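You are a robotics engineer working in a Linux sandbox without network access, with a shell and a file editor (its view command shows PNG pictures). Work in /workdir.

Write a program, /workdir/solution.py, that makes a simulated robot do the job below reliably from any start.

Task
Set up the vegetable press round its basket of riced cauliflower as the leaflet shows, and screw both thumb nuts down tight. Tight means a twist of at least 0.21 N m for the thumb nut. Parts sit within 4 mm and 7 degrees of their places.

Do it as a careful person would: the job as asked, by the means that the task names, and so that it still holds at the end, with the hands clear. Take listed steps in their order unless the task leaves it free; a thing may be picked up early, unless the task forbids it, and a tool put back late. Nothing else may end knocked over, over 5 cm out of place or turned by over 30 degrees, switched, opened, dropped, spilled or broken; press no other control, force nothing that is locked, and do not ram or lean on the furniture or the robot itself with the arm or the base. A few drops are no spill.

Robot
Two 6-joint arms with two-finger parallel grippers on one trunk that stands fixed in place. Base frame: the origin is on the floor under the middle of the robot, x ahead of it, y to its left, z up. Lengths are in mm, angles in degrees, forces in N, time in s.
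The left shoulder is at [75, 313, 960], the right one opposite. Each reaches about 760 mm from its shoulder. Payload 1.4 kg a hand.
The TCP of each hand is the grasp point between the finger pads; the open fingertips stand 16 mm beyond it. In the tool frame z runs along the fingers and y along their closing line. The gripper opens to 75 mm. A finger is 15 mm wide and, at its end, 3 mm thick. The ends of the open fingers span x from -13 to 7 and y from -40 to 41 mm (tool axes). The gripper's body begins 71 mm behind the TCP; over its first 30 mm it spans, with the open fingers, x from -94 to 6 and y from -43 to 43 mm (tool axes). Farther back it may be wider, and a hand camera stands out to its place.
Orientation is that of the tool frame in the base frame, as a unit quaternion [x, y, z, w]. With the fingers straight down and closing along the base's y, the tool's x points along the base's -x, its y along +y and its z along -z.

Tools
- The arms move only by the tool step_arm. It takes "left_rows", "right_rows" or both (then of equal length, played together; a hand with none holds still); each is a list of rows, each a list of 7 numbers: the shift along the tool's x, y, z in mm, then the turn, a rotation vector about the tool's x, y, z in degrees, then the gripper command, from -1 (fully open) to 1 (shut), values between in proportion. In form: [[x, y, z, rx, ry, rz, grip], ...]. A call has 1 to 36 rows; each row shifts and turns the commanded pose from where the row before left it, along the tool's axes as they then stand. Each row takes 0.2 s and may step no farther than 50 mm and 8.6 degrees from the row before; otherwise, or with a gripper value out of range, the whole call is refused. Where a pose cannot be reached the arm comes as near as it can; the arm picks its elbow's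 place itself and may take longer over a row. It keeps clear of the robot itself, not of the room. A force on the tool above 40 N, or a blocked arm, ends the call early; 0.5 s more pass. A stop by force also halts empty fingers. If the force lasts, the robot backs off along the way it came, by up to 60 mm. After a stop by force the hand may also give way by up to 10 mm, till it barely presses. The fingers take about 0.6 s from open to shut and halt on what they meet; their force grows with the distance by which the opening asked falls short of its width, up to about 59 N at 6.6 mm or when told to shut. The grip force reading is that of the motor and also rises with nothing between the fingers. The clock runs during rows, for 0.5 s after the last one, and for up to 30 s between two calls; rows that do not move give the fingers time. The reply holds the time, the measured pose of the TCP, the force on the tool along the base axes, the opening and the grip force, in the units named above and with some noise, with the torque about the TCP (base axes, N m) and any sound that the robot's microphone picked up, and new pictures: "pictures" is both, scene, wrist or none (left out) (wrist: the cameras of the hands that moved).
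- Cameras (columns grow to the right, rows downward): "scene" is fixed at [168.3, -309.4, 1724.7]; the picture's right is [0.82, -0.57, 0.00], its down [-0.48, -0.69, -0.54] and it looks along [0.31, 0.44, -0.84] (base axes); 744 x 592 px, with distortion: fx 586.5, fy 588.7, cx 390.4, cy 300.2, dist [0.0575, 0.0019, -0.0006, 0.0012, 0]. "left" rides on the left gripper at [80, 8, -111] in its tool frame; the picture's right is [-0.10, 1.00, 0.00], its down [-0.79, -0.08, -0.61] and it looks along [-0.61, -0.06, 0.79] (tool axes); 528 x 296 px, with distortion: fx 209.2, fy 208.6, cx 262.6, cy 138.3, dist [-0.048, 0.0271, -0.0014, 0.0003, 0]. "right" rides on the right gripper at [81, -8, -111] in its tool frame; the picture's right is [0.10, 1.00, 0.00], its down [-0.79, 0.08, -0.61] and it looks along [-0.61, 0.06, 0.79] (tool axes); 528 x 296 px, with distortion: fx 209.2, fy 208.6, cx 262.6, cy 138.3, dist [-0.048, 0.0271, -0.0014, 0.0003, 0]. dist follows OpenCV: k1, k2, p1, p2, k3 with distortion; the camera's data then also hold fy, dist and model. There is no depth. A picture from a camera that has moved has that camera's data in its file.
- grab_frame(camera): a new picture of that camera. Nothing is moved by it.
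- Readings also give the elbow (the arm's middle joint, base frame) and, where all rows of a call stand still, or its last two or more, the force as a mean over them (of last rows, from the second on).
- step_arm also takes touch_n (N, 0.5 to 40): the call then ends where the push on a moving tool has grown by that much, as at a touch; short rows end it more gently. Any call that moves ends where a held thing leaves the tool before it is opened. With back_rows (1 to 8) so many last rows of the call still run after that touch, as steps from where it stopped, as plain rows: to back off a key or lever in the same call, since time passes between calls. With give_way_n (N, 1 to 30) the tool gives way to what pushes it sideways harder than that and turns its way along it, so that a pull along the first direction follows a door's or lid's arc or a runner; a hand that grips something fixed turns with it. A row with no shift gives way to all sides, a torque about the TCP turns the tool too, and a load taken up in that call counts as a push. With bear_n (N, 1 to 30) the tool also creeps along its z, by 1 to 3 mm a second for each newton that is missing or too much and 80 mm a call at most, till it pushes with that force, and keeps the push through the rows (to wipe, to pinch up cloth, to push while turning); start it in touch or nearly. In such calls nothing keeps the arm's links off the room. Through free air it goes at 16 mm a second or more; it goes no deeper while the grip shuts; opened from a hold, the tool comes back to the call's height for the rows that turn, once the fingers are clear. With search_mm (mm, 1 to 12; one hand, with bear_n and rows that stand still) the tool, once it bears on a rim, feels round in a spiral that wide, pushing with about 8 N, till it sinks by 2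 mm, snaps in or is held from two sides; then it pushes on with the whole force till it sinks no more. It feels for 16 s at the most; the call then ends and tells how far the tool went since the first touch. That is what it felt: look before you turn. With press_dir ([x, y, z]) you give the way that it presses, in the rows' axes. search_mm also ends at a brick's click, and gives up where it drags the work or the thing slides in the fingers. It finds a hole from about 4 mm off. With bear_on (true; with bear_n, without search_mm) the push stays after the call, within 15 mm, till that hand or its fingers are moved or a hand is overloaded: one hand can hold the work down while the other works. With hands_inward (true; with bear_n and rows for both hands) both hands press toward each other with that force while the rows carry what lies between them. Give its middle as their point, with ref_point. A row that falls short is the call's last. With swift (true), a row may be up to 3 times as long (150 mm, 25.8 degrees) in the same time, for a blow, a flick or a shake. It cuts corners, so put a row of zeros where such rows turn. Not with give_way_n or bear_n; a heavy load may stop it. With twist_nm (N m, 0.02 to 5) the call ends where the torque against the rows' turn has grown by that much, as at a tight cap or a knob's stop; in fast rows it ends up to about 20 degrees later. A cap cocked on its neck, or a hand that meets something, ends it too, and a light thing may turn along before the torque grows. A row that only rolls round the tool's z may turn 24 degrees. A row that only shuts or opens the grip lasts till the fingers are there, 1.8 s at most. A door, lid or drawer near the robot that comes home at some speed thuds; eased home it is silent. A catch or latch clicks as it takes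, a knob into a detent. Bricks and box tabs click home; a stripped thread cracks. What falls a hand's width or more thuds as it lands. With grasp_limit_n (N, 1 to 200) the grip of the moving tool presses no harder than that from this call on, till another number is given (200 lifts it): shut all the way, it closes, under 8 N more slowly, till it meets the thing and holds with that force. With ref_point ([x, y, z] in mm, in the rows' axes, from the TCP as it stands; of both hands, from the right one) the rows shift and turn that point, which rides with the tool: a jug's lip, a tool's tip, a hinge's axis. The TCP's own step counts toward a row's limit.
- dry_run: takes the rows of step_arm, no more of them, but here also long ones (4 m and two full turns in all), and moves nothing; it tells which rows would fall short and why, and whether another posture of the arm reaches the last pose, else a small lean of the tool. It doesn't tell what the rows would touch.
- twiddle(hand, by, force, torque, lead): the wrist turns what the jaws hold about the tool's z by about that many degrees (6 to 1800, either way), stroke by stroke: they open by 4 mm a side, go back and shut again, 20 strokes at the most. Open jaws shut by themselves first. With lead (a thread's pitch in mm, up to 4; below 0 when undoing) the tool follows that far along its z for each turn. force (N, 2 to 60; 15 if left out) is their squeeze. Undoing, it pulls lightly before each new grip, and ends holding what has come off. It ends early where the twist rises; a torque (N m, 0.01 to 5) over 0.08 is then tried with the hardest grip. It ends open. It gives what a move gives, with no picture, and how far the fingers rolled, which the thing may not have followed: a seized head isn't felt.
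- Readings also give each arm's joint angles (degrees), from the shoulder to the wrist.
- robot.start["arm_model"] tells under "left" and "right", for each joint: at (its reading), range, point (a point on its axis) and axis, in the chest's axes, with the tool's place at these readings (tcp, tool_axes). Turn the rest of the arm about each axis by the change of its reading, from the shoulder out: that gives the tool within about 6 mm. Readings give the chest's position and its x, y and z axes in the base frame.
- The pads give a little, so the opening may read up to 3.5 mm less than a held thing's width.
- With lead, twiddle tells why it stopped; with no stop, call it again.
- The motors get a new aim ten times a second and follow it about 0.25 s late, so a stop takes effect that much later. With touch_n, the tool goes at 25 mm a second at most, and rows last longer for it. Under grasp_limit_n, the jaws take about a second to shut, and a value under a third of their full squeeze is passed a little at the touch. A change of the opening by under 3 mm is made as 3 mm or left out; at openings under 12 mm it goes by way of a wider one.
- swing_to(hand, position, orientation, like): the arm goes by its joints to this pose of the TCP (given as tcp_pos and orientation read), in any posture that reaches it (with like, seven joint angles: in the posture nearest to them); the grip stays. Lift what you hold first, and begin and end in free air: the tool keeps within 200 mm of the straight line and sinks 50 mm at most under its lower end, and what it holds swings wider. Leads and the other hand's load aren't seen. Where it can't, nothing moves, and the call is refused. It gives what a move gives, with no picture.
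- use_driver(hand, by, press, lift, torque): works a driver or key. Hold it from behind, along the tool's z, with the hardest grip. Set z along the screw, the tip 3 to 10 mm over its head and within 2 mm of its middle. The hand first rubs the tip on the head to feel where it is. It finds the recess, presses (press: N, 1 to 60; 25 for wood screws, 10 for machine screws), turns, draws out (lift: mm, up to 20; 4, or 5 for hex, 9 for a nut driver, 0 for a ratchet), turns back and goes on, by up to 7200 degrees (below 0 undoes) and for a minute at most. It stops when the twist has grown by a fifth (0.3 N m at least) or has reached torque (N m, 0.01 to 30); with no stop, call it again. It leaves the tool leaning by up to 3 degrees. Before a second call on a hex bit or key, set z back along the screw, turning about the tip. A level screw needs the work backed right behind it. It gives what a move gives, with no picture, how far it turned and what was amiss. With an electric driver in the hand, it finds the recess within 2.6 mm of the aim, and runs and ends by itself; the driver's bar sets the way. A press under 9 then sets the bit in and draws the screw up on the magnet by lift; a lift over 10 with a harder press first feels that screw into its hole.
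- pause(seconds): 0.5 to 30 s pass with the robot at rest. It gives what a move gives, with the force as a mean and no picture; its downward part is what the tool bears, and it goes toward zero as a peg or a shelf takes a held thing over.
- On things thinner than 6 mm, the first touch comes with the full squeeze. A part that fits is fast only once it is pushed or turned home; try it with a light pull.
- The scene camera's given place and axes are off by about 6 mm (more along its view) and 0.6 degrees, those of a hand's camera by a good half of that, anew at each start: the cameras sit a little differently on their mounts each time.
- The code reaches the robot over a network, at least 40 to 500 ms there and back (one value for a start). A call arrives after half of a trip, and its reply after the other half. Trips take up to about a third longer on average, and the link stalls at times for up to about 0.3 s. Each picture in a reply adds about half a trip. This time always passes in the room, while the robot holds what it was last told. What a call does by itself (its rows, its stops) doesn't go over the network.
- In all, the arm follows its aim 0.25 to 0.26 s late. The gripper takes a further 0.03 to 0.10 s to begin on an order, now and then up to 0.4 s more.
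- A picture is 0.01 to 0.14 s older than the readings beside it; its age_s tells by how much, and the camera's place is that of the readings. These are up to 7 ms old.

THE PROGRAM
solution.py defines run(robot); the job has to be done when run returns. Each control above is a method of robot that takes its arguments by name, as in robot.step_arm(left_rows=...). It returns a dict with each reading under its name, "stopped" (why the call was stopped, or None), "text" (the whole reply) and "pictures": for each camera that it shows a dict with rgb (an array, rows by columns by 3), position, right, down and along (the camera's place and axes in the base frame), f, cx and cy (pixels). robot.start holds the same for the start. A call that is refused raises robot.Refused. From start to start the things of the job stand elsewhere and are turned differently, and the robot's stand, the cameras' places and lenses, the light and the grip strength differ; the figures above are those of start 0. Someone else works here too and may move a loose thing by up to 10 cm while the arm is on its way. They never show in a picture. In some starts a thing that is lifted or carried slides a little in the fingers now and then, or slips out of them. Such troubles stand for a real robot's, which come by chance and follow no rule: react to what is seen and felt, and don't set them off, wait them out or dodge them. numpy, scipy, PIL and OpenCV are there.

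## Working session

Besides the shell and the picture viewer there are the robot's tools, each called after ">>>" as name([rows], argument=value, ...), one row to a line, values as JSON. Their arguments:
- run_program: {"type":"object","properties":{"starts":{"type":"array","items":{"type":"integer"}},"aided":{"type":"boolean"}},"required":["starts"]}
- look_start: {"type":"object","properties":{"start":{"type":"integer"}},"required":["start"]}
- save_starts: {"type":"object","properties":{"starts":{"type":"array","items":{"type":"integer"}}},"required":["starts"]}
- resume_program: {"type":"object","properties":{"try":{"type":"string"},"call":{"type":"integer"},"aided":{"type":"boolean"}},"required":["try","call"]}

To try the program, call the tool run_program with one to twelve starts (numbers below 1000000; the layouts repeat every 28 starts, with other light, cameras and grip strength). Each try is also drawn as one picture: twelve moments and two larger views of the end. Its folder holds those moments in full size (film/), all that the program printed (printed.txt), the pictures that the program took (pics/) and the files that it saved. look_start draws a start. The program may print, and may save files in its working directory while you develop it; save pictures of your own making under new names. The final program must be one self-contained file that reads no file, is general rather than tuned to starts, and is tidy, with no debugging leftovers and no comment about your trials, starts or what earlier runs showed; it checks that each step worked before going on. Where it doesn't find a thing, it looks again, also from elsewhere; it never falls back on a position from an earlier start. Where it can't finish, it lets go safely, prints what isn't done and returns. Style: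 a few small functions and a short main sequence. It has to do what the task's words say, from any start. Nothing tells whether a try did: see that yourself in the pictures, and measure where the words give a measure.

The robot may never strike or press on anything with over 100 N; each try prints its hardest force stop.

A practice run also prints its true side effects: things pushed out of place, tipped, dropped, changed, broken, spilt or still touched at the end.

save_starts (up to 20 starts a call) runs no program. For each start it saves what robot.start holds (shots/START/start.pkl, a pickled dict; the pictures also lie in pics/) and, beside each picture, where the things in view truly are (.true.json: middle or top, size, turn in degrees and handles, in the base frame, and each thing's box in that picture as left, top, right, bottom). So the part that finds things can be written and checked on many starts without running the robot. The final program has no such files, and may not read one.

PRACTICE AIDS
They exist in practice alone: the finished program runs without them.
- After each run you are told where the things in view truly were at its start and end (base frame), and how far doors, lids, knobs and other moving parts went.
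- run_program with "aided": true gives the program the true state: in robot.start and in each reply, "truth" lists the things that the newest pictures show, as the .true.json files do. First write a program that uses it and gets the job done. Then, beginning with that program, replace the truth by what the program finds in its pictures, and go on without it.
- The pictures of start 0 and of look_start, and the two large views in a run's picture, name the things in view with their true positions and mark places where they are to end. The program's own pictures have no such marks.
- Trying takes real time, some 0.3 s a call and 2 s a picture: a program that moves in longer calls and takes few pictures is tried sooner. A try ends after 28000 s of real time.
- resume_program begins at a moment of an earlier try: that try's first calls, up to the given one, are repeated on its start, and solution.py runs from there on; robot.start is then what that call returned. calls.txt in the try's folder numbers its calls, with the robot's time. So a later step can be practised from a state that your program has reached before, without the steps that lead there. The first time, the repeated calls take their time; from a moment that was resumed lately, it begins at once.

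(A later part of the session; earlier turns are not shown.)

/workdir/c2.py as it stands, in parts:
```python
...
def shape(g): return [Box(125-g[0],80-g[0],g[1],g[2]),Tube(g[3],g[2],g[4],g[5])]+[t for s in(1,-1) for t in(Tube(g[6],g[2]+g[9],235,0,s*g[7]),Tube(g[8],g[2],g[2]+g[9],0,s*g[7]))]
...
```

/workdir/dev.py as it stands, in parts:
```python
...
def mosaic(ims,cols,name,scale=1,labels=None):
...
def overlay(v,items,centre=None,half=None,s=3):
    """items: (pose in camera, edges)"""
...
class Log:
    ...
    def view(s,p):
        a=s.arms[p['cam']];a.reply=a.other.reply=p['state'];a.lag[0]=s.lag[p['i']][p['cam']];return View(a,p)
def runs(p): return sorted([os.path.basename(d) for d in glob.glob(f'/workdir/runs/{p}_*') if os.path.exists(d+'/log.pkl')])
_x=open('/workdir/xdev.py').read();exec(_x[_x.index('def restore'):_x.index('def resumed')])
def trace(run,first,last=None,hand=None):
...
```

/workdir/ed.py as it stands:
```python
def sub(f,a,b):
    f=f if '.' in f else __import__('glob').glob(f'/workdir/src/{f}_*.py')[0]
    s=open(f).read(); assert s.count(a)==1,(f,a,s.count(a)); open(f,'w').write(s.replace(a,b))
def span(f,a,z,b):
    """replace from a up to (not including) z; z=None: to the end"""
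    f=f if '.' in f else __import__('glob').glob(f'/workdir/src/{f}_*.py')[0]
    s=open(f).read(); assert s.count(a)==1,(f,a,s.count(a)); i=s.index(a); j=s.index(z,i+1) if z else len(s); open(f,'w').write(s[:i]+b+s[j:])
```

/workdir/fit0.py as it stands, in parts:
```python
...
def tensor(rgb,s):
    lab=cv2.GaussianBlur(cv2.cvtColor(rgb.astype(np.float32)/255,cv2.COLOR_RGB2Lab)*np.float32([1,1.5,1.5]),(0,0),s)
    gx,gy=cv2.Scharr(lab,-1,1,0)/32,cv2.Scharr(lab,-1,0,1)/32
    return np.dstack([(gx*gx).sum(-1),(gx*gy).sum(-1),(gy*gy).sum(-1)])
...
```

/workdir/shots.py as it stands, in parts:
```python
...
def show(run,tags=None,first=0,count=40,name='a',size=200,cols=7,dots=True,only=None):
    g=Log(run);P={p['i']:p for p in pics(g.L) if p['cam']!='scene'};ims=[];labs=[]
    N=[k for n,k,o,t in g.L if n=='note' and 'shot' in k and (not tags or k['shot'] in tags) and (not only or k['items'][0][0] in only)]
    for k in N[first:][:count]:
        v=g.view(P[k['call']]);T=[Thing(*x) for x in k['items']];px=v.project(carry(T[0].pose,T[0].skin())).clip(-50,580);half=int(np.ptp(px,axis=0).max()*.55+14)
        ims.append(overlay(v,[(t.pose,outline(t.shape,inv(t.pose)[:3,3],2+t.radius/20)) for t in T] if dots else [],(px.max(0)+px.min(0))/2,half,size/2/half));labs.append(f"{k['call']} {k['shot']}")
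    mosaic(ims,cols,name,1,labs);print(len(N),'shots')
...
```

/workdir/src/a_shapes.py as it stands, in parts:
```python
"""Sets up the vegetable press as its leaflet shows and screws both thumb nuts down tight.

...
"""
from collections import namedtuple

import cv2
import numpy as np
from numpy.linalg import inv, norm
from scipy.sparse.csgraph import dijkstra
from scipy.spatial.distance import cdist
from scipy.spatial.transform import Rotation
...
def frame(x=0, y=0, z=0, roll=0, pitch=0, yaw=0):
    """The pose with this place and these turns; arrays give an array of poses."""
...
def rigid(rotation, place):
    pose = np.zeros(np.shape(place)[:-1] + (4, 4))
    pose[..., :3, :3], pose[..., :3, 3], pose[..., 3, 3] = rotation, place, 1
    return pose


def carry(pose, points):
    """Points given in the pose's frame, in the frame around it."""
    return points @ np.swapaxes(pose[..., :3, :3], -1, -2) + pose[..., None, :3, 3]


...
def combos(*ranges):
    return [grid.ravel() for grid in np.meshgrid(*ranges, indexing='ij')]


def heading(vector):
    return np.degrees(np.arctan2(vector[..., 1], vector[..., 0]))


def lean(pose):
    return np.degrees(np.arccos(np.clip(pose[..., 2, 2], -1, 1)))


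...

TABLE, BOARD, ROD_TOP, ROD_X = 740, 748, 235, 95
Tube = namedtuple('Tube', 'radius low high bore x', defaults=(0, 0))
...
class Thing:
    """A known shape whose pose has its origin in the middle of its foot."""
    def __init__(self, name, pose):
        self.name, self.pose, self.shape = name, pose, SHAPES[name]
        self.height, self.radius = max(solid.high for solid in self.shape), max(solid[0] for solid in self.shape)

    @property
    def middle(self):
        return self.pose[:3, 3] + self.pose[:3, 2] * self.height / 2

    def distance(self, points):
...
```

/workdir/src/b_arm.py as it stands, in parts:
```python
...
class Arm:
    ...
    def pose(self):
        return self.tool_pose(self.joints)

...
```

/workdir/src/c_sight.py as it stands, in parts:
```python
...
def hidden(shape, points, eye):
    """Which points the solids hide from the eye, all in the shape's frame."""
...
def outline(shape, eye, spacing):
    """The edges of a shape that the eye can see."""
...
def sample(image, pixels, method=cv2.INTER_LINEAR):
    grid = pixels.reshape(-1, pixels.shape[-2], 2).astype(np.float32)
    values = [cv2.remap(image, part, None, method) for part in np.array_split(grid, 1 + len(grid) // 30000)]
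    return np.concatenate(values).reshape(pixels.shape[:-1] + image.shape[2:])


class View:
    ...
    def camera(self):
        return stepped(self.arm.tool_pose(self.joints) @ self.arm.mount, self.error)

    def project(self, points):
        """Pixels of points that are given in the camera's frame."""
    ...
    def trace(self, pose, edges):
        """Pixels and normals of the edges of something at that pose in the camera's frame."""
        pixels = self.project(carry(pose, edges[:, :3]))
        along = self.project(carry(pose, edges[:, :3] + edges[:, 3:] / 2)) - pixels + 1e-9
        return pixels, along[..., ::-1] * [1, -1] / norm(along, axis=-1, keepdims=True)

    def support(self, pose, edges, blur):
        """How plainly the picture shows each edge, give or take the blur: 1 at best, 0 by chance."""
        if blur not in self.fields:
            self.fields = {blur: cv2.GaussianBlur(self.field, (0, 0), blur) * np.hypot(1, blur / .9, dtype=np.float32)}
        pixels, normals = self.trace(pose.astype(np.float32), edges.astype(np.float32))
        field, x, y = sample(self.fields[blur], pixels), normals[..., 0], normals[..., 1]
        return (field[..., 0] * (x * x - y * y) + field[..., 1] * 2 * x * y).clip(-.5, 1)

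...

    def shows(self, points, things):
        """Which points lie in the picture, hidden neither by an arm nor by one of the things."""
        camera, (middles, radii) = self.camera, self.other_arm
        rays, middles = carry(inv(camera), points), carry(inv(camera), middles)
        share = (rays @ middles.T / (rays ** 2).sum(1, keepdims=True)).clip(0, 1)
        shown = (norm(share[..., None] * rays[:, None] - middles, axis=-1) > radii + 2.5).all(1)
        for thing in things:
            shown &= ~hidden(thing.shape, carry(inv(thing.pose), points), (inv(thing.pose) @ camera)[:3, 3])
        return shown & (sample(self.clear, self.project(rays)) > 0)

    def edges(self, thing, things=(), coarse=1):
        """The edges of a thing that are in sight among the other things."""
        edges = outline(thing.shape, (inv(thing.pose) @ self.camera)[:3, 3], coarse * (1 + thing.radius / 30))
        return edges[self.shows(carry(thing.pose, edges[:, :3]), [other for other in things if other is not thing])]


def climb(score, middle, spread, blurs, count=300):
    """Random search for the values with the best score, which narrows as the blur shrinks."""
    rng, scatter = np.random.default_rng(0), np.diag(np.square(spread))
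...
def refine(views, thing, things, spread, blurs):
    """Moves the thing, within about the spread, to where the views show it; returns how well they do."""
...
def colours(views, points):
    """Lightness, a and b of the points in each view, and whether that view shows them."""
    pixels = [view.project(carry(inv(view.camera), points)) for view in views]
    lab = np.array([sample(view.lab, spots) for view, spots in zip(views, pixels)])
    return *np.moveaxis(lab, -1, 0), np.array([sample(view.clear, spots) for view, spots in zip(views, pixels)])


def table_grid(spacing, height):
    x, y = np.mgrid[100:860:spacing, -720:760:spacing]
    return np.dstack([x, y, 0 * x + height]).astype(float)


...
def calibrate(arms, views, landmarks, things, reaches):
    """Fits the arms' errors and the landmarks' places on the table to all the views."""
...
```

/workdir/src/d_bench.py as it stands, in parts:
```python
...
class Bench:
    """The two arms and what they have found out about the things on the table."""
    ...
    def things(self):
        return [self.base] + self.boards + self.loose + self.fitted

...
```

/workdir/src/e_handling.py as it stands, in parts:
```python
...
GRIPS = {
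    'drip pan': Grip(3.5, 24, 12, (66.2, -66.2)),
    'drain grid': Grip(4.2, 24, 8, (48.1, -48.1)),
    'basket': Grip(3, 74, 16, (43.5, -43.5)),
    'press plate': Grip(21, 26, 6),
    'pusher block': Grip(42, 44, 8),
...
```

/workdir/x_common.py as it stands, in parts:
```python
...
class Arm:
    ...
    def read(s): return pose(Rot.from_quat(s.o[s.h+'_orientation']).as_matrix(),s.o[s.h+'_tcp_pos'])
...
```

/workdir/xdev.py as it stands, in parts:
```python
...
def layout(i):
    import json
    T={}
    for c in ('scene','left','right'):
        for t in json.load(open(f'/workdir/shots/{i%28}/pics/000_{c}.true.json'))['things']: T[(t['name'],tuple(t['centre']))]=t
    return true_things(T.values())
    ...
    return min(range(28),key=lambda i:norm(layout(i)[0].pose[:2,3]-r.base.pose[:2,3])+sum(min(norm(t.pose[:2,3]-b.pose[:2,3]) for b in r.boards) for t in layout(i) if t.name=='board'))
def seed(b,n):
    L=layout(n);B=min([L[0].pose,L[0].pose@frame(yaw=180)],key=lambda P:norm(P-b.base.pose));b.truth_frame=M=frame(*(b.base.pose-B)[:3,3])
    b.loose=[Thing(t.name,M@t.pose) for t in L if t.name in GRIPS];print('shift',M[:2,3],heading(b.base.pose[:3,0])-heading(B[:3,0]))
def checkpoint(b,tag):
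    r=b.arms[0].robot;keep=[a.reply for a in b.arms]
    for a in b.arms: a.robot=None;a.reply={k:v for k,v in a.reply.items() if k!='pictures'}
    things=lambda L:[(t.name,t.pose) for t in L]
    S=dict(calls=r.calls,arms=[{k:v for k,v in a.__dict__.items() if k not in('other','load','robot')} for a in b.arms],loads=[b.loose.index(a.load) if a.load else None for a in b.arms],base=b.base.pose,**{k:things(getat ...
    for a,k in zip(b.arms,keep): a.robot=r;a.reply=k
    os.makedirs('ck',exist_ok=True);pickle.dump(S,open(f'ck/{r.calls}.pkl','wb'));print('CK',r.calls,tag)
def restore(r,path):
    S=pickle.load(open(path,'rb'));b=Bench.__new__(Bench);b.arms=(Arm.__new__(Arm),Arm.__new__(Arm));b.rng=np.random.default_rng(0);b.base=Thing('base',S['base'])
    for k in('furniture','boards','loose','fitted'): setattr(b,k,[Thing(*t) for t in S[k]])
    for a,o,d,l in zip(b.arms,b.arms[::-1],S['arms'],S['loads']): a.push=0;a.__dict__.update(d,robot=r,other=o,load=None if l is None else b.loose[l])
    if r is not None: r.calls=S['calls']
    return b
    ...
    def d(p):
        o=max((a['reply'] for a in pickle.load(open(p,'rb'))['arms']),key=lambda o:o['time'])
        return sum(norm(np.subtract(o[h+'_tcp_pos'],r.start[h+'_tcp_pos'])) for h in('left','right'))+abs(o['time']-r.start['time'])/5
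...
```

```bash
cd /workdir && python3 - <<'E'
from ed import *
span('xdev.py','def seed','def checkpoint','''def truth_frame(b,L):
    A=np.array([t.pose[:2,3] for t in [L[0]]+[t for t in L if t.name=='board']]);B=np.array([min([t.pose[:2,3] for t in [b.base]+b.boards],key=lambda q:norm(q-p)) for p in A])
    a,c=(A-A.mean(0))@[1,1j],(B-B.mean(0))@[1,1j]
    return frame(*B.mean(0),yaw=np.angle((c*a.conj()).sum(),True))@frame(*-A.mean(0))
def seed(b,n):
    L=layout(n);M=truth_frame(b,L);b.loose=[Thing(t.name,M@t.pose) for t in L if t.name in GRIPS]
''')
sub('dev.py',"exec(_x[_x.index('def restore'):_x.index('def resumed')])","exec(_x[_x.index('def truth_frame'):_x.index('def resumed')])")
open('dev.py','a').write('''
SURVEYS=['008_start0','015_start1','015_start2']+runs('025')+runs('026')+['008_start9','008_start16','008_start17','011_start8','015_start27']
def surveyed(run):
    """bench without parts, survey views, true parts"""
    g=Log(run);arms=list(g.arms.values());N=[k for n,k,o,t in g.L if n=='note' and 'errors' in k]
    if N:
        b=Bench(g);T=[Thing(*x) for x in N[0]['things']];b.base=T[0];b.boards=T[1:3];b.furniture+=[Thing('leaflet', b.boards[0].pose @ frame(195, pitch=31))];E=N[0]['errors']
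    else: b=restore(None,f'runs/{run}/ck/60.pkl');E=[a.errors for a in b.arms]
    for a,e in zip(arms,E): a.errors=e
    b.arms=arms;b.loose=[];V=[g.view(p) for p in g.P[:28]]
    if run<'025': calibrate(arms,V,b.things,b.things,(3,2,2,1.5))
    L=layout(g.n);M=truth_frame(b,L);T=[]
    for t in L:
        if t.name in GRIPS: t.pose=M@t.pose;T.append(t)
    return b,V,T
''')
E
cat > d1.py <<'E'
from dev import *
ims=[]
for run in sys.argv[1:]:
    b,V,T=surveyed(run);G=table_grid(2,752)[:330,50:690];l,a,bb,s=colours(V,G);lab=np.stack([l,a,bb],-1)
    w=np.array([1/norm(G-v.camera[:3,3],axis=-1)**3 for v in V])*s
    o=np.argsort(lab,0);cw=np.take_along_axis(np.repeat(w[...,None],3,-1),o,0).cumsum(0);k=(cw>=cw[-1]/2).argmax(0)
    med=np.take_along_axis(np.take_along_axis(lab,o,0),k[None],0)[0]
    ims.append((cv2.cvtColor(med.astype(np.float32),cv2.COLOR_Lab2RGB)*255).astype(np.uint8)[::-1,::-1])
    print(run,[ (t.name[-3:],int(min(d)),sum(x<450 for x in d)) for t in T for d in [[norm(v.camera[:3,3]-t.middle) for v in V if v.shows(t.middle[None]+[0,0,5],[x for x in T+[b.base] if x is not t])[0]] or [999]]])
mosaic(ims,2,'a')
E
python3 d1.py 025_start158 026_start162 025_start153 008_start9 026_start165 025_start147
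```

```text
025_start158 [('pan', 262, np.int64(3)), ('rid', 226, np.int64(3)), ('ket', 246, np.int64(3)), ('ate', 239, np.int64(8)), ('ock', 243, np.int64(3)), ('bar', 328, np.int64(1)), ('ing', 258, np.int64(5)), ('lar', 251, np.int64(7)), ('ing', 202, np.int64(6)), ('lar', 247, np.int64(8)), ('nut', 252, np.int64(10)), ('nut', 229, np.int64(6))]
026_start162 [('pan', 275, np.int64(3)), ('rid', 225, np.int64(3)), ('ket', 203, np.int64(3)), ('ate', 258, np.int64(9)), ('ock', 231, np.int64(5)), ('bar', 260, np.int64(1)), ('ing', 238, np.int64(7)), ('lar', 244, np.int64(5)), ('ing', 412, np.int64(4)), ('lar', 261, np.int64(6)), ('nut', 252, np.int64(4)), ('nut', 264, np.int64(9))]
025_start153 [('pan', 271, np.int64(2)), ('rid', 221, np.int64(2)), ('ket', 357, np.int64(2)), ('ate', 222, np.int64(9)), ('ock', 216, np.int64(5)), ('bar', 442, np.int64(1)), ('ing', 237, np.int64(4)), ('lar', 265, np.int64(6)), ('ing', 242, np.int64(2)), ('lar', 275, np.int64(6)), ('nut', 265, np.int64(8)), ('nut', 238, np.int64(10))]
008_start9 [('pan', 237, np.int64(3)), ('rid', 253, np.int64(2)), ('ket', 194, np.int64(4)), ('ate', 305, np.int64(6)), ('ock', 219, np.int64(5)), ('bar', 216, np.int64(2)), ('ing', 218, np.int64(6)), ('lar', 253, np.int64(9)), ('ing', 280, np.int64(7)), ('lar', 256, np.int64(6)), ('nut', 258, np.int64(8)), ('nut', 281, np.int64(4))]
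026_start165 [('pan', 258, np.int64(1)), ('rid', 225, np.int64(3)), ('ket', 226, np.int64(4)), ('ate', 237, np.int64(9)), ('ock', 193, np.int64(6)), ('bar', 261, np.int64(3)), ('ing', 261, np.int64(4)), ('lar', 257, np.int64(5)), ('ing', 322, np.int64(3)), ('lar', 289, np.int64(10)), ('nut', 232, np.int64(6)), ('nut', 256, np.int64(7))]
025_start147 [('pan', 281, np.int64(3)), ('rid', 228, np.int64(2)), ('ket', 236, np.int64(3)), ('ate', 251, np.int64(9)), ('ock', 240, np.int64(5)), ('bar', 309, np.int64(4)), ('ing', 253, np.int64(1)), ('lar', 246, np.int64(4)), ('ing', 262, np.int64(2)), ('lar', 241, np.int64(8)), ('nut', 232, np.int64(6)), ('nut', 256, np.int64(8))]
```

View /workdir/v/a.png

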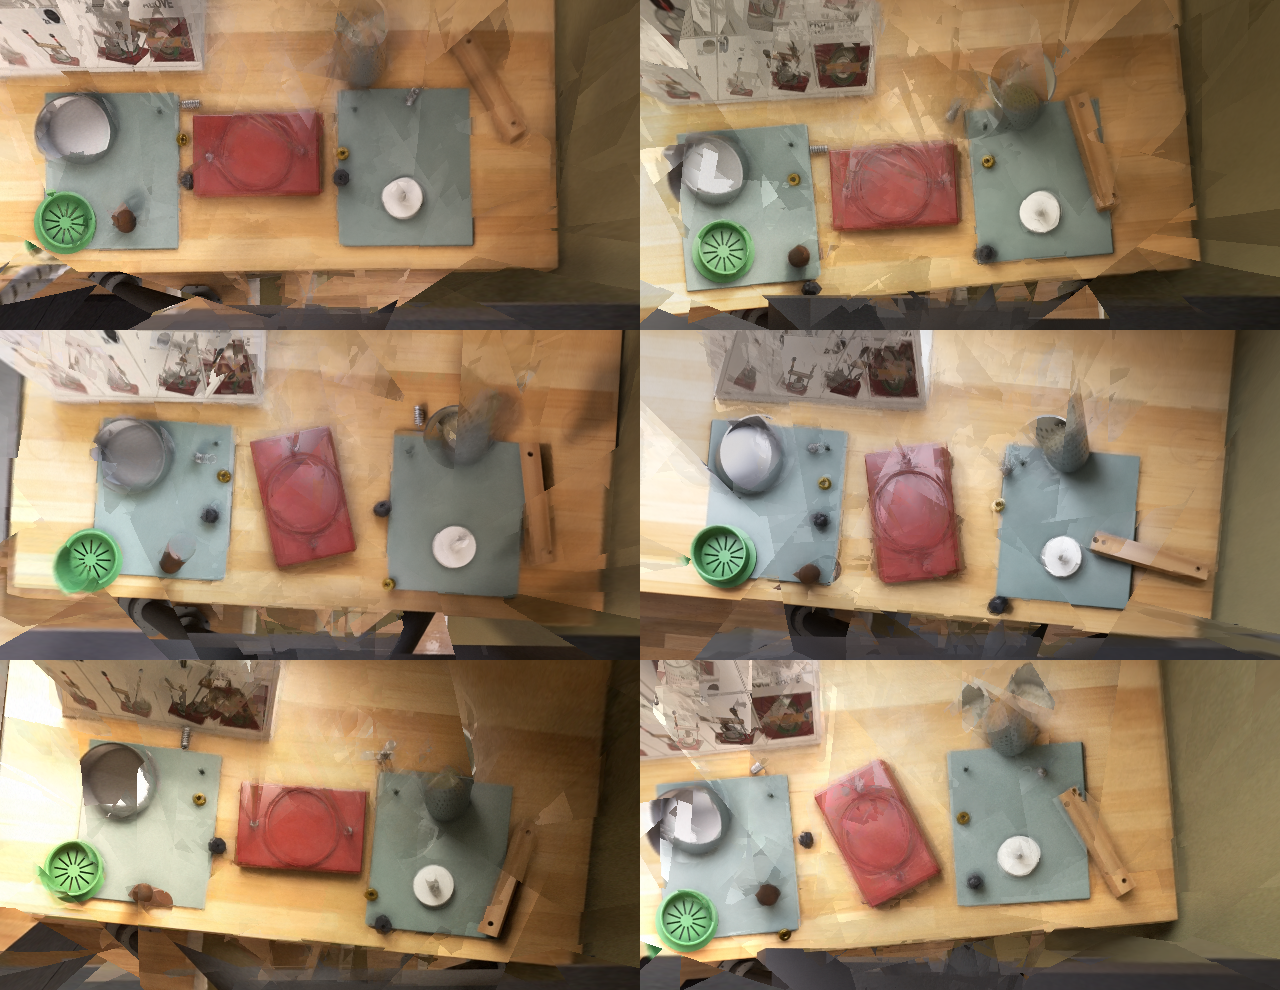

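```bash
cd /workdir && cat > d2.py <<'E'
from dev import *
ims=[];R=[]
for run in SURVEYS[int(sys.argv[1])::2]:
    b,V,T=surveyed(run);G=table_grid(4,757)[:165,25:345];big=[t for t in T if t.radius>20]+[b.base]+b.furniture[:2];P=G.reshape(-1,3);tot=0;W=.05
    for v in V:
        xx,xy,yy=np.moveaxis(cv2.GaussianBlur(v.tensor/(v.tensor[...,::2].sum(-1,keepdims=True)+20),(0,0),4),-1,0);c=np.sqrt(abs(xx+yy-np.hypot(xx-yy,xy)))
        w=np.concatenate([v.shows(p,big) for p in np.array_split(P,4)]).reshape(G.shape[:2])*(250/norm(G-v.camera[:3,3],axis=-1))**2
        tot=tot+w*sample(c,v.project(carry(inv(v.camera),G)));W=W+w
    M=tot/W*(np.min([t.distance(G) for t in big],0)>4)
    pk=np.argwhere((M==cv2.dilate(M,np.ones((7,7))))&(M>0));pk=pk[np.argsort(-M[tuple(pk.T)])];Q=G[tuple(pk.T)]
    print(run,*[f"{t.name[-3:]} {k}/{d[k]:.0f}" for t in T if t.radius<20 for d in [norm(Q[:,:2]-t.middle[:2],axis=1)] for k in [d.argmin()]])
    ims.append(np.dstack([(M*400).clip(0,255).astype(np.uint8)[::-1,::-1]]*3))
mosaic(ims[:12],4,'a'+sys.argv[1])
E
python3 d2.py 0 > /tmp/0 & python3 d2.py 1; wait; cat /tmp/0
```

```text
015_start1 ing 3/7 lar 1/4 ing 6/10 lar 0/2 nut 11/12 nut 8/14
025_start143 ing 3/14 lar 1/4 ing 19/7 lar 0/5 nut 2/10 nut 21/12
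025_start146 ing 2/9 lar 1/6 ing 16/7 lar 0/5 nut 4/13 nut 11/6
025_start150 ing 2/9 lar 0/4 ing 9/3 lar 1/4 nut 3/12 nut 4/14
025_start152 ing 4/2 lar 0/4 ing 25/9 lar 1/5 nut 9/11 nut 7/10
025_start154 ing 2/13 lar 0/2 ing 7/6 lar 1/5 nut 5/11 nut 13/11
025_start158 ing 5/15 lar 1/12 ing 9/14 lar 0/3 nut 2/17 nut 10/16
026_start160 ing 13/14 lar 0/5 ing 4/14 lar 1/2 nut 2/12 nut 12/10
026_start162 ing 5/11 lar 1/1 ing 6/22 lar 2/3 nut 3/17 nut 12/11
026_start164 ing 3/15 lar 1/1 ing 8/21 lar 0/4 nut 5/12 nut 2/14
026_start173 ing 11/4 lar 1/3 ing 9/31 lar 0/6 nut 14/4 nut 4/11
008_start16 ing 5/6 lar 0/7 ing 4/6 lar 1/5 nut 7/10 nut 12/14
011_start8 ing 17/6 lar 1/5 ing 8/8 lar 0/5 nut 4/14 nut 16/9
008_start0 ing 5/9 lar 1/3 ing 12/10 lar 6/6 nut 17/10 nut 0/10
015_start2 ing 4/5 lar 0/4 ing 2/15 lar 1/4 nut 10/4 nut 3/13
025_start144 ing 18/6 lar 1/1 ing 8/18 lar 0/7 nut 13/12 nut 2/16
025_start147 ing 3/6 lar 1/6 ing 12/10 lar 0/2 nut 2/11 nut 15/10
025_start151 ing 3/13 lar 1/3 ing 7/12 lar 0/5 nut 9/10 nut 8/13
025_start153 ing 21/8 lar 0/3 ing 10/10 lar 1/3 nut 7/11 nut 2/12
025_start155 ing 19/11 lar 0/4 ing 7/13 lar 2/1 nut 4/11 nut 15/15
026_start159 ing 5/17 lar 1/5 ing 2/20 lar 0/6 nut 4/12 nut 7/15
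026_start161 ing 2/8 lar 1/2 ing 5/18 lar 0/5 nut 8/13 nut 20/11
026_start163 ing 5/12 lar 1/3 ing 10/18 lar 0/1 nut 17/13 nut 2/9
026_start165 ing 0/19 lar 2/5 ing 15/9 lar 1/3 nut 8/15 nut 9/17
008_start9 ing 7/6 lar 0/2 ing 8/14 lar 1/3 nut 15/11 nut 13/11
008_start17 ing 3/12 lar 0/3 ing 22/6 lar 1/4 nut 5/13 nut 8/10
015_start27 ing 5/7 lar 0/6 ing 19/11 lar 1/10 nut 2/12 nut 14/11
```

View /workdir/v/a0.png

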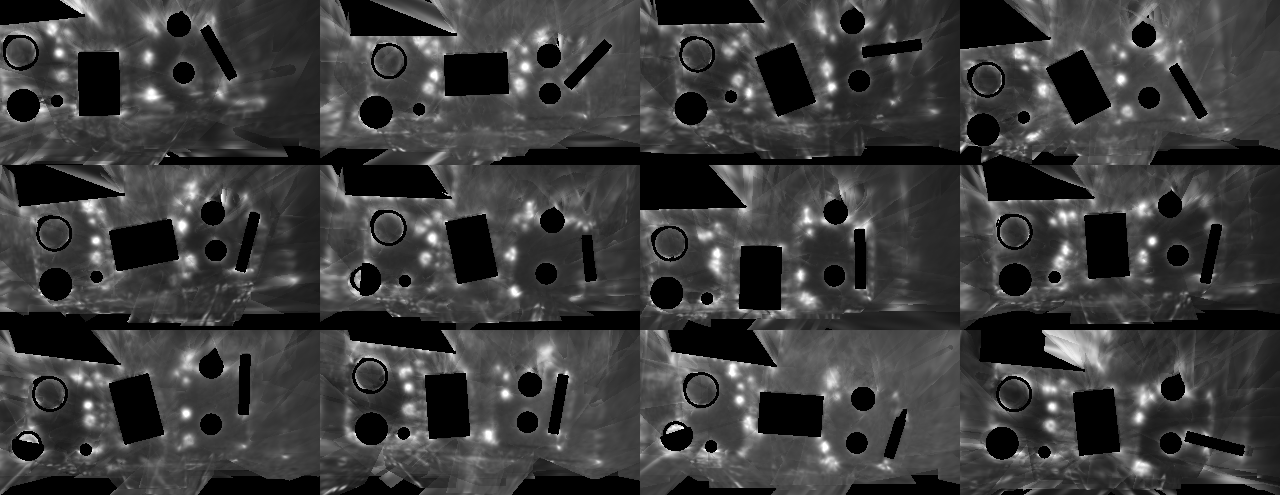

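```bash
cd /workdir && cat > d3.py <<'E'
from dev import *
import collections
D=collections.defaultdict(list);ims=collections.defaultdict(list)
for run in SURVEYS:
    b,V,T=surveyed(run);Z=[]
    for t in T+b.boards+[Thing('board',b.boards[1].pose@frame(300))]:
        n=t.name if t in T+b.boards else 'table'
        U=sorted([v for v in V if v.shows(t.middle[None]+[0,0,5],[x for x in T+[b.base] if x is not t])[0]],key=lambda v:norm(v.camera[:3,3]-t.middle))[:4]
        if t in T and t.radius<22 and U:
            refine(U,t,T+[b.base],np.array([2,2,2,1,1,.1]),[3,2,1]);v=U[0];ims[n].append(overlay(v,[],v.project(carry(inv(v.camera),t.middle[None]))[0],22,1.3))
        for v in U:
            E=v.edges(t)[:,:3]
            if len(E)<5: continue
            l,a,bb,s=colours([v],t.middle+(carry(t.pose,E)-t.middle)*.6);D[n].append(np.c_[l[0],a[0],bb[0]][np.linspace(0,len(E)-1,20).astype(int)])
for n,d in D.items():
    d=np.array(d);print(n,*[np.percentile(d[...,k],[5,25,50,75,95]).round() for k in range(3)],'sdL',np.percentile(d[...,0].std(1),[10,50,90]).round())
mosaic(ims['spring']+ims['collar']+ims['thumb nut'],18,'a')
E
python3 d3.py
```

```text
drip pan [ 31.  46.  71.  96. 100.] [-2. -0.  1.  2.  3.] [-4. -0.  1.  3.  6.] sdL [ 2. 10. 22.]
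drain grid [26. 41. 54. 66. 81.] [-37. -32. -27. -22. -14.] [13. 18. 22. 26. 31.] sdL [10. 14. 19.]
basket [25. 34. 42. 54. 77.] [-2. -0.  1.  2.  7.] [ 3.  8. 12. 16. 23.] sdL [ 5. 11. 19.]
press plate [53. 73. 82. 90. 99.] [-1.  0.  1.  2.  4.] [-0.  3.  6.  9. 13.] sdL [ 5.  9. 14.]
pusher block [15. 22. 32. 43. 61.] [ 4.  7. 10. 12. 17.] [ 7. 12. 15. 19. 25.] sdL [ 7. 11. 14.]
cross bar [29. 41. 48. 60. 74.] [ 6. 10. 12. 14. 17.] [18. 24. 28. 31. 39.] sdL [ 3.  5. 11.]
spring [24. 37. 48. 59. 78.] [-1.  0.  2.  4.  7.] [-1.  3.  6.  9. 18.] sdL [ 8. 13. 18.]
collar [10. 28. 41. 62. 94.] [-5.  1.  5.  7. 11.] [ 8. 25. 34. 41. 55.] sdL [ 9. 16. 26.]
thumb nut [ 7. 17. 24. 32. 58.] [-1.  0.  1.  2.  4.] [-4. -1.  1.  2.  7.] sdL [ 5.  9. 18.]
board [25. 44. 58. 70. 91.] [-10.  -6.  -4.  -1.   3.] [-3.  1.  4.  7. 18.] sdL [ 7. 14. 21.]
table [27. 40. 48. 62. 80.] [ 0.  5.  9. 11. 14.] [ 7. 18. 25. 31. 36.] sdL [ 5. 10. 18.]
```

View /workdir/v/a.png

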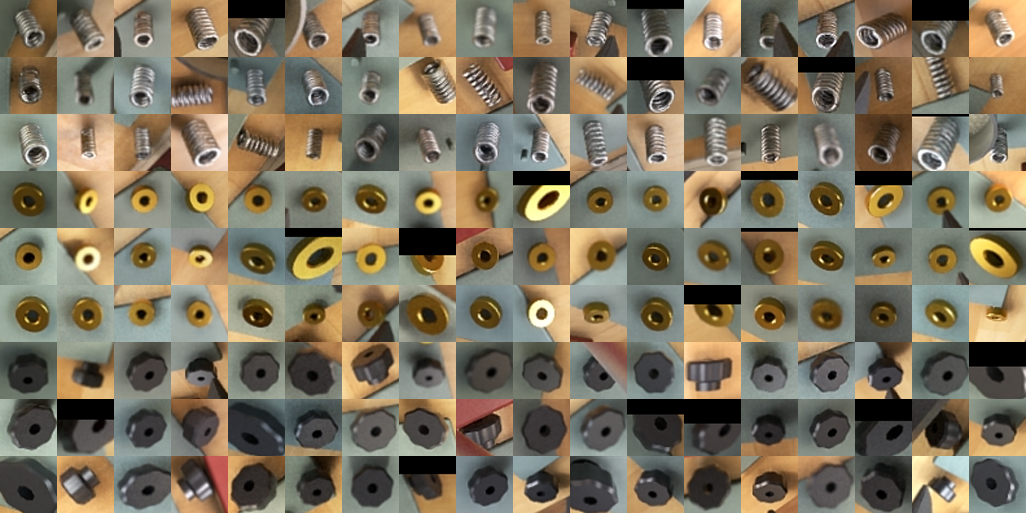

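```bash
cd /workdir && python3 - <<'E'
from ed import *
sub('c',"""        pixels = self.project(carry(pose, edges[:, :3]))
        along = self.project(carry(pose, edges[:, :3] + edges[:, 3:] / 2)) - pixels + 1e-9""","""        pixels = self.project(carry(pose, edges[..., :3]))
        along = self.project(carry(pose, edges[..., :3] + edges[..., 3:] / 2)) - pixels + 1e-9""")
E
cat > src/c_spot.py <<'E'


# ---------------------------------------------------------------- spotting loose parts

# Each part's colour (Lab) and the angles by which it can lie tipped.
LOOKS = {'drip pan': ((70, 1, 1), (0,)), 'drain grid': ((54, -27, 22), (0,)), 'basket': ((44, 1, 12), (0,)),
         'press plate': ((82, 1, 6), (0,)), 'pusher block': ((32, 10, 15), (0, 0, 90)), 'cross bar': ((50, 12, 28), (0,)),
         'spring': ((48, 2, 6), (0, 90, 90)), 'collar': ((42, 4, 36), (0, 0, 30)), 'thumb nut': ((24, 1, 1), (0, 46, 90, 180))}
EYES = frame(*combos(0, 0, 0, 0, np.arange(6, 180, 12), np.arange(0, 360, 20)))[:, :3, 2]


@cache
def templates(name):
    """The same number of a part's edges as seen from each side, about its middle."""
    part = Thing(name, frame())
    shape = [Tube(part.radius, z, z + 9) for z in range(0, part.height, 9)] if name == 'spring' else part.shape
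    outlines = [outline(shape, part.middle + 300 * eye, 1 + part.radius / 30) for eye in EYES]
    return np.float32([edges[np.linspace(0, len(edges) - 1, 32).astype(int)] - [*part.middle, 0, 0, 0] for edges in outlines])


def likeness(views, name, poses, things, blur):
    """How well the views bear out a part's edges and colour, with its middle at each of many poses."""
    colour, total, weights = np.float32(LOOKS[name][0]), np.zeros(len(poses)), np.full(len(poses), .3)
    for view in views:
        shown = view.shows(poses[:, :3, 3], things)
        if shown.any():
            seen = (inv(view.camera) @ poses[shown]).astype(np.float32)
            edges = templates(name)[((seen[:, None, :3, 3] @ seen[:, :3, :3])[:, 0] @ EYES.T).argmin(1)]
            off = (sample(view.lab, view.project(carry(seen, .65 * edges[:, ::3, :3]))) - colour) / ([8, 3, 5] + abs(colour) / 4)
            weight = (250 / norm(seen[:, :3, 3], axis=1).clip(200)) ** 2
            total[shown] += weight * (view.support(seen, edges, blur).mean(1) + .5 * np.exp(-(off ** 2).sum(-1) / 2).mean(1))
            weights[shown] += weight
    return total / weights


def ground(points, slabs):
    """The height of the table, or of a slab on it, under each point."""
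    heights = np.full(points.shape[:-1], float(TABLE))
    for slab in slabs:
        box = slab.shape[0]
        heights[(abs((points - slab.pose[:3, 3]) @ slab.pose[:3, :2]) < box[:2]).all(-1)] = TABLE + box.high + ROUNDING
    return heights


def candidates(views, name, spots, slabs, things):
    """The likeliest places of a part near these spots, with their likeness, best first."""
    rng, part = np.random.default_rng(0), Thing(name, frame())
    skin, size = part.skin() - part.middle, np.hypot(part.radius, part.height / 2)
    poses = frame(*spots[:, :2].T, pitch=rng.choice(LOOKS[name][1], len(spots)), yaw=rng.uniform(0, 360, len(spots)))
    for blur, count in zip(np.geomspace(2 + size / 25, 1, 7), (250, 80, 30, 15, 10, 6, 6)):
        points = carry(poses, skin)
        poses[:, 2, 3] += (ground(points, slabs) - points[..., 2]).max(1)
        room = np.min([thing.distance(poses[:, :3, 3]) for thing in things], 0)
        scores = likeness(views, name, poses, things, blur) * (room > min(part.radius, part.height / 2) - 3)
        order = np.argsort(-scores)
        best = order[np.sort(np.unique(poses[order, :2, 3] // 25, axis=0, return_index=True)[1])[:count]]
        found = [(scores[k], Thing(name, poses[k] @ frame(z=-part.height / 2))) for k in best]
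        nudges = rng.normal(0, blur * np.array([1.2, 1.2, 0, 35 / size, 35 / size, 70 / size]), (int(160 / count ** .5), 6))
        nudges[0] = 0
        poses = np.concatenate([rigid(nudge[:3, :3] @ poses[best, :3, :3], poses[best, :3, 3] + nudge[:3, 3]) for nudge in frame(*nudges.T)])
    return found
E
python3 - <<'E'
from ed import *
sub('a',"from collections import namedtuple\n","from collections import namedtuple\nfrom functools import cache\n")
sub('a',"TABLE, BOARD, ROD_TOP, ROD_X = 740, 748, 235, 95","TABLE, ROD_TOP, ROD_X = 740, 235, 95\nROUNDING = 1.4  # the rounded top edges of the base and the boards show this much below their tops")
sub('a',"from scipy.sparse.csgraph import dijkstra\n","")
s=open('ed.py').read().replace("__import__('glob').glob(f'/workdir/src/{f}_*.py')[0]","sorted(__import__('glob').glob(f'/workdir/src/{f}*.py'))[0]");open('ed.py','w').write(s)
E
cat > d4.py <<'E'
from dev import *
ORDER=['drain grid','basket','drip pan','press plate','pusher block','cross bar','collar','thumb nut','spring']
for run in (SURVEYS[int(sys.argv[1])::2] if sys.argv[1] in '01' else sys.argv[1:]):
    b,V,T=surveyed(run);s=run[4:];t0=time.time()
    for n in ORDER:
        small=n in ORDER[6:];G=table_grid(6 if small or n=='cross bar' else 10,750).reshape(-1,3)
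        C=candidates(V,n,G,[b.base]+b.boards,b.things+b.furniture[:2]);K=[]
        for sc,t in C:
            if all(norm(t.middle-u.middle)>t.radius*1.5 for _,u in K): K.append((sc,t))
        s+=f' |{n[-3:]}'
        for k,(sc,t) in enumerate(K[:2+small]):
            u=min([u for u in T if u.name==n],key=lambda u:norm(u.middle-t.middle));e=norm(u.middle-t.middle);dl=abs(lean(t.pose)-lean(u.pose))
            if k<=small: b.loose.append(t);s+=f' {sc*100:.0f}'+(f'!{e:.0f}' if e>6 else '')+(f'~{dl:.0f}' if dl>15 else '')
            else: s+=f'({sc*100:.0f}{"T" if e<10 else ""})'
    print(s,f'{time.time()-t0:.0f}s',flush=True)
E
timeout 560 python3 d4.py 025_start158 025_start153 > /tmp/0 & timeout 560 python3 d4.py 026_start165 008_start9; wait; cat /tmp/0
```

```text
start165 |rid 61 |ket 65 |pan 44(28) |ate 77(42) |ock 67(45) |bar 65!14(50) |lar 61 59(42) |nut 62!7~81 61(40) |ing 43!298 34!257~71(34T) 51s
start9 |rid 73 |ket 54(34) |pan 66 |ate 65(42) |ock 82(58) |bar 56!573(56) |lar 59 49(45) |nut 65 59(52) |ing 48!180~82 42(41) 49s
start158 |rid 87 |ket 62 |pan 55 |ate 89 |ock 75(45) |bar 59(54) |lar 60 41(39) |nut 71 44~67 |ing 49 47!153(47) 51s
start153 |rid 71 |ket 66 |pan 62(43) |ate 79(32) |ock 82(48) |bar 55!15(50) |lar 64 53(43) |nut 55~129 54~35(51) |ing 52!346 47!355(43) 48s
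```

```bash
cd /workdir && python3 - <<'E'
from ed import *
span('c_si','    def shows(','    def edges(','''    def shows(self, points, things):
        """Which points lie in the picture, hidden neither by an arm nor by one of the things."""
        camera, (middles, radii) = self.camera, self.other_arm
        rays, middles = carry(inv(camera), points), carry(inv(camera), middles)
        shown = sample(self.clear, self.project(rays[:, None]))[:, 0] > 0
        rays, points = rays[shown], points[shown]
        squares, products = (rays ** 2).sum(1, keepdims=True), rays @ middles.T
        share = (products / squares).clip(0, 1)
        covered = (share * (share * squares - 2 * products) < (radii + 2.5) ** 2 - (middles ** 2).sum(1)).any(1)
        for thing in things:
            middle = (inv(camera) @ [*thing.middle, 1])[:3]
            near = middle @ middle - (rays @ middle) ** 2 / squares[:, 0] < thing.size ** 2
            if near.any():
                covered[near] |= hidden(thing.shape, carry(inv(thing.pose), points[near]), (inv(thing.pose) @ camera)[:3, 3])
        shown[shown] = ~covered
        return shown

''')
sub('a',"""max(solid[0] for solid in self.shape)
""","""max(solid[0] for solid in self.shape)
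        self.size = norm([self.radius, self.height / 2, getattr(self.shape[0], 'half_y', 0)])
""")
span('c_sp','@cache','def ground','''@cache
def templates(name):
    """The same number of a part's edges as seen from each side, in order round its middle."""
    part, found = Thing(name, frame()), []
    shape = [Tube(part.radius, z, z + 12) for z in (0, 12, 24)] if name == 'spring' else part.shape
    for eye in EYES:
        edges = outline(shape, part.middle + 300 * eye[:3, 2], .7 + part.radius / 30) - [*part.middle, 0, 0, 0]
        found.append(edges[np.argsort(heading(edges[:, :3] @ eye[:3, :3]))[np.linspace(0, len(edges) - 1, 32).astype(int)]])
    return np.float32(found)


def likeness(views, name, poses, things, blur):
    """How well the views bear out a part's edges all round, and its colour, with its middle at each of many poses."""
    colour, total, weights = np.float32(LOOKS[name][0]), np.zeros((len(poses), 6)), np.full((len(poses), 1), .3)
    for view in views:
        shown = view.shows(poses[:, :3, 3], things)
        if shown.any():
            seen = (inv(view.camera) @ poses[shown]).astype(np.float32)
            edges = templates(name)[((seen[:, None, :3, 3] @ seen[:, :3, :3])[:, 0] @ EYES[:, :3, 2].T).argmin(1)]
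            quarters = view.support(seen, edges, blur).reshape(-1, 4, 8).mean(2)
            lab = sample(view.lab, view.project(carry(seen, np.hstack([.65 * edges[:, ::4, :3], 1.8 * edges[:, ::4, :3]]))))
            tints = np.exp(-(lab - colour) ** 2 @ (np.float32([8, 3, 5]) + abs(colour) / 4) ** -2 / 2).reshape(-1, 2, 8).mean(2)
            weight = (250 / norm(seen[:, :3, 3:], axis=1).clip(200)) ** 2
            total[shown] += weight * np.c_[quarters, tints]
            weights[shown] += weight
    *quarters, inside, outside = (total / weights).T
    return (np.mean(quarters, 0) + np.min(quarters, 0)) / 2 + .5 * inside - .3 * outside * (name != 'cross bar')


''')
sub('c_sp',"np.arange(0, 360, 20)))[:, :3, 2]","np.arange(0, 360, 20)))")
span('c_sp','def candidates',None,'''def candidates(views, name, spots, slabs, things):
    """The likeliest places of a part near these spots, with their likeness, best first."""
    rng, part = np.random.default_rng(0), Thing(name, frame())
    skin, found = part.skin() - part.middle, []

    def thrown(places):
        return frame(*places[:, :2].T, pitch=rng.choice(LOOKS[name][1], len(places)), yaw=rng.uniform(0, 360, len(places)))

    poses = thrown(spots)
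    for blur, count in zip(np.geomspace(2 + part.size / 25, 1, 8), (300, 100, 60, 40, 30, 20, 20, 20)):
        points = carry(poses, skin)
        poses[:, 2, 3] += (ground(points, slabs) - points[..., 2]).max(1)
        poses = poses[np.min([thing.distance(poses[:, :3, 3]) for thing in things], 0) > min(part.radius, part.height / 2) - 3]
        scores = likeness(views, name, poses, things, blur)
        order = np.argsort(-scores)
        kinds = np.c_[poses[order, :2, 3] / 25, poses[order, :3, 2] * 1.2].round()
        best = order[np.sort(np.unique(kinds, axis=0, return_index=True)[1])[:count]]
        found = [(scores[k], Thing(name, poses[k] @ frame(z=-part.height / 2))) for k in best]
        parents = poses[np.resize(best, int(300 * count ** .5))]
        nudges = frame(*rng.normal(0, blur * np.r_[1.2, 1.2, 0, np.array([35, 35, 70]) / part.size], (len(parents), 6)).T)
        children = rigid((nudges @ parents)[:, :3, :3], (nudges + parents)[:, :3, 3])
        poses = np.concatenate([poses[best], children, thrown(children[:10 * count, :3, 3])])
    return found
''')
sub('d4.py',"            if k<=small: b.loose","""            if (k<=small and (e>6 or dl>15)) or (k>small and e<10):
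                v=min([v for v in V if v.shows(t.middle[None],b.things)[0]],key=lambda v:norm(v.camera[:3,3]-t.middle));h=int(t.size*1.1+14);ims.append(overlay(v,[(inv(v.camera)@t.pose,v.edges(t,coarse=2))],v.project(carry(inv(v.camera),t.middle[None]))[0],h,70/h));labs.append(f'{run[9:]}{n[-3:]}{sc*100:.0f} {e:.0f}')
            if k<=small: b.loose""")
sub('d4.py',"for run in","ims=[];labs=[]\nfor run in")
open('d4.py','a').write("    if ims: mosaic(ims,10,'a'+sys.argv[1][-1],1,labs)\n")
E
timeout 560 python3 d4.py 0 > /tmp/0 & timeout 560 python3 d4.py 1; wait; cat /tmp/0
```

```text
start1 |rid 72(28) |ket 60(34) |pan 64(34) |ate 81(38) |ock 75(46) |bar 77(59) |lar 57 50(38) |nut 70 69 |ing 44 43(32) 24s
start143 |rid 81(23) |ket 71(24) |pan 55(31) |ate 85(38) |ock 71(39) |bar 75(63) |lar 62 61(41) |nut 67 46~75(45) |ing 47 40(33) 24s
start146 |rid 72(22) |ket 79(22) |pan 59(31) |ate 73(31) |ock 76(31) |bar 65!471(56T) |lar 70 65 |nut 70 64 |ing 39 37!150~21(36T) 25s
start150 |rid 74(22) |ket 64(19) |pan 57(32) |ate 77(32) |ock 73(47) |bar 78(61) |lar 71 65 |nut 73 58 |ing 40 40!239(38) 24s
start152 |rid 31(21) |ket 52(28) |pan 54(31) |ate 77(36) |ock 63(30) |bar 51!687(49) |lar 65 50(47) |nut 68 64 |ing 37!260~64 36(32) 24s
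start154 |rid 85(21) |ket 48(21) |pan 51(27) |ate 67(24) |ock 78(32) |bar 57(51) |lar 69 63 |nut 61 56 |ing 47!81~102 44!88~76(39) 26s
start158 |rid 87(23) |ket 62(19) |pan 51(27) |ate 84(32) |ock 77(39) |bar 54(53) |lar 59 48(37) |nut 68 |ing 43 39!229~23(37) 26s
start160 |rid 91(23) |ket 64(24) |pan 60(32) |ate 66(34) |ock 84(48) |bar 63!29(55) |lar 76 59(49) |nut 61 57(45) |ing 48 45(42) 24s
start162 |rid 67(23) |ket 66(24) |pan 60(27) |ate 87(32) |ock 69(26) |bar 81(53) |lar 69 66 |nut 73 |ing 48!418 47(37) 25s
start164 |rid 72(21) |ket 66(21) |pan 54(30) |ate 75(35) |ock 73(36) |bar 67!21(61) |lar 67 52 |nut 60 50(48) |ing 55!421 47(43T) 28s
start173 |rid 66(24) |ket 34!52(21) |pan 63(35) |ate 64(28) |ock 74(43) |bar 75(60) |lar 72 55~16(42) |nut 72 |ing 63!318 43!138~28(37T) 26s
start16 |rid 65!7(27) |ket 55(24) |pan 59(46) |ate 74(29) |ock 72 |bar 46!387(45) |lar 72 49(42) |nut 63 59(44) |ing 51 46!185~80(40) 32s
start8 |rid 81(23) |ket 58(25) |pan 54(32) |ate 76(34) |ock 83(47) |bar 59!235(51T) |lar 69 67(37) |nut 68 57 |ing 50 42!276~106(41T) 27s
start0 |rid 65(23) |ket 68(27) |pan 55(27) |ate 84(20) |ock 88(37) |bar 67!14(51) |lar 66 57(46) |nut 68 61 |ing 42 40(37) 29s
start2 |rid 81(26) |ket 64(25) |pan 50(32) |ate 69(39) |ock 84(34) |bar 61!24(58) |lar 61 59 |nut 72 64 |ing 44 39!364~26(38T) 25s
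start144 |rid 77(26) |ket 53(29) |pan 67(29) |ate 80(34) |ock 82(37) |bar 64(59) |lar 64 59 |nut 65 65 |ing 51 41!261~110(39T) 25s
start147 |rid 79(25) |ket 57(23) |pan 57(29) |ate 75(35) |ock 80(31) |bar 65(49) |lar 75 48 |nut 71 |ing 48 40!375(37) 24s
start151 |rid 92(26) |ket 58(25) |pan 52(35) |ate 62(31) |ock 77(38) |bar 60!392(57T) |lar 65 46(40) |nut 68 64 |ing 42 39(38) 25s
start153 |rid 59(25) |ket 61(23) |pan 59(35) |ate 70(33) |ock 81(44) |bar 51!315(51T) |lar 68 51 |nut 65 62 |ing 44!355~87 42!337~25(37) 25s
start155 |rid 70(24) |ket 51(23) |pan 58(31) |ate 82(23) |ock 71(41) |bar 64(61) |lar 53 52(48) |nut 73 61 |ing 53!434~88 42(39) 25s
start159 |rid 76(21) |ket 66(22) |pan 64(38) |ate 90(31) |ock 79(35) |bar 74!31(46) |lar 77 68 |nut 71 59 |ing 46 43(37) 27s
start161 |rid 87(22) |ket 46(22) |pan 48(32) |ate 83(38) |ock 86(51) |bar 63!34(57) |lar 68 65(32) |nut 65 64 |ing 53 46(42) 26s
start163 |rid 86(22) |ket 53(25) |pan 52(30) |ate 66(36) |ock 70(26) |bar 61!15(42) |lar 56 55(45) |nut 63 48 |ing 30 27(26) 27s
start165 |rid 57(22) |ket 60(26) |pan 45(28) |ate 73(36) |ock 63(33) |bar 67!11(51) |lar 64 59 |nut 68 61 |ing 34 34!299(32T) 27sTraceback (most recent call last):
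  File "/workdir/d4.py", line 15, in <module>
    v=min([v for v in V if v.shows(t.middle[None],b.things)[0]],key=lambda v:norm(v.camera[:3,3]-t.middle));h=int(t.size*1.1+14);ims.append(overlay(v,[(inv(v.camera)@t.pose,v.edges(t,coarse=2))],v.project(carry(inv(v.camera),t.middle[None]))[0],h,70/h));labs.append(f'{run[9:]}{n[-3:]}{sc*100:.0f} {e:.0f}')
ValueError: min() iterable argument is empty
```

```bash
cd /workdir && python3 -c "
import cv2,numpy as np
cv2.imwrite('v/a.png',np.vstack([cv2.imread('v/a0.png'),cv2.imread('v/a1.png')]))"
```

```text
(no output)
```

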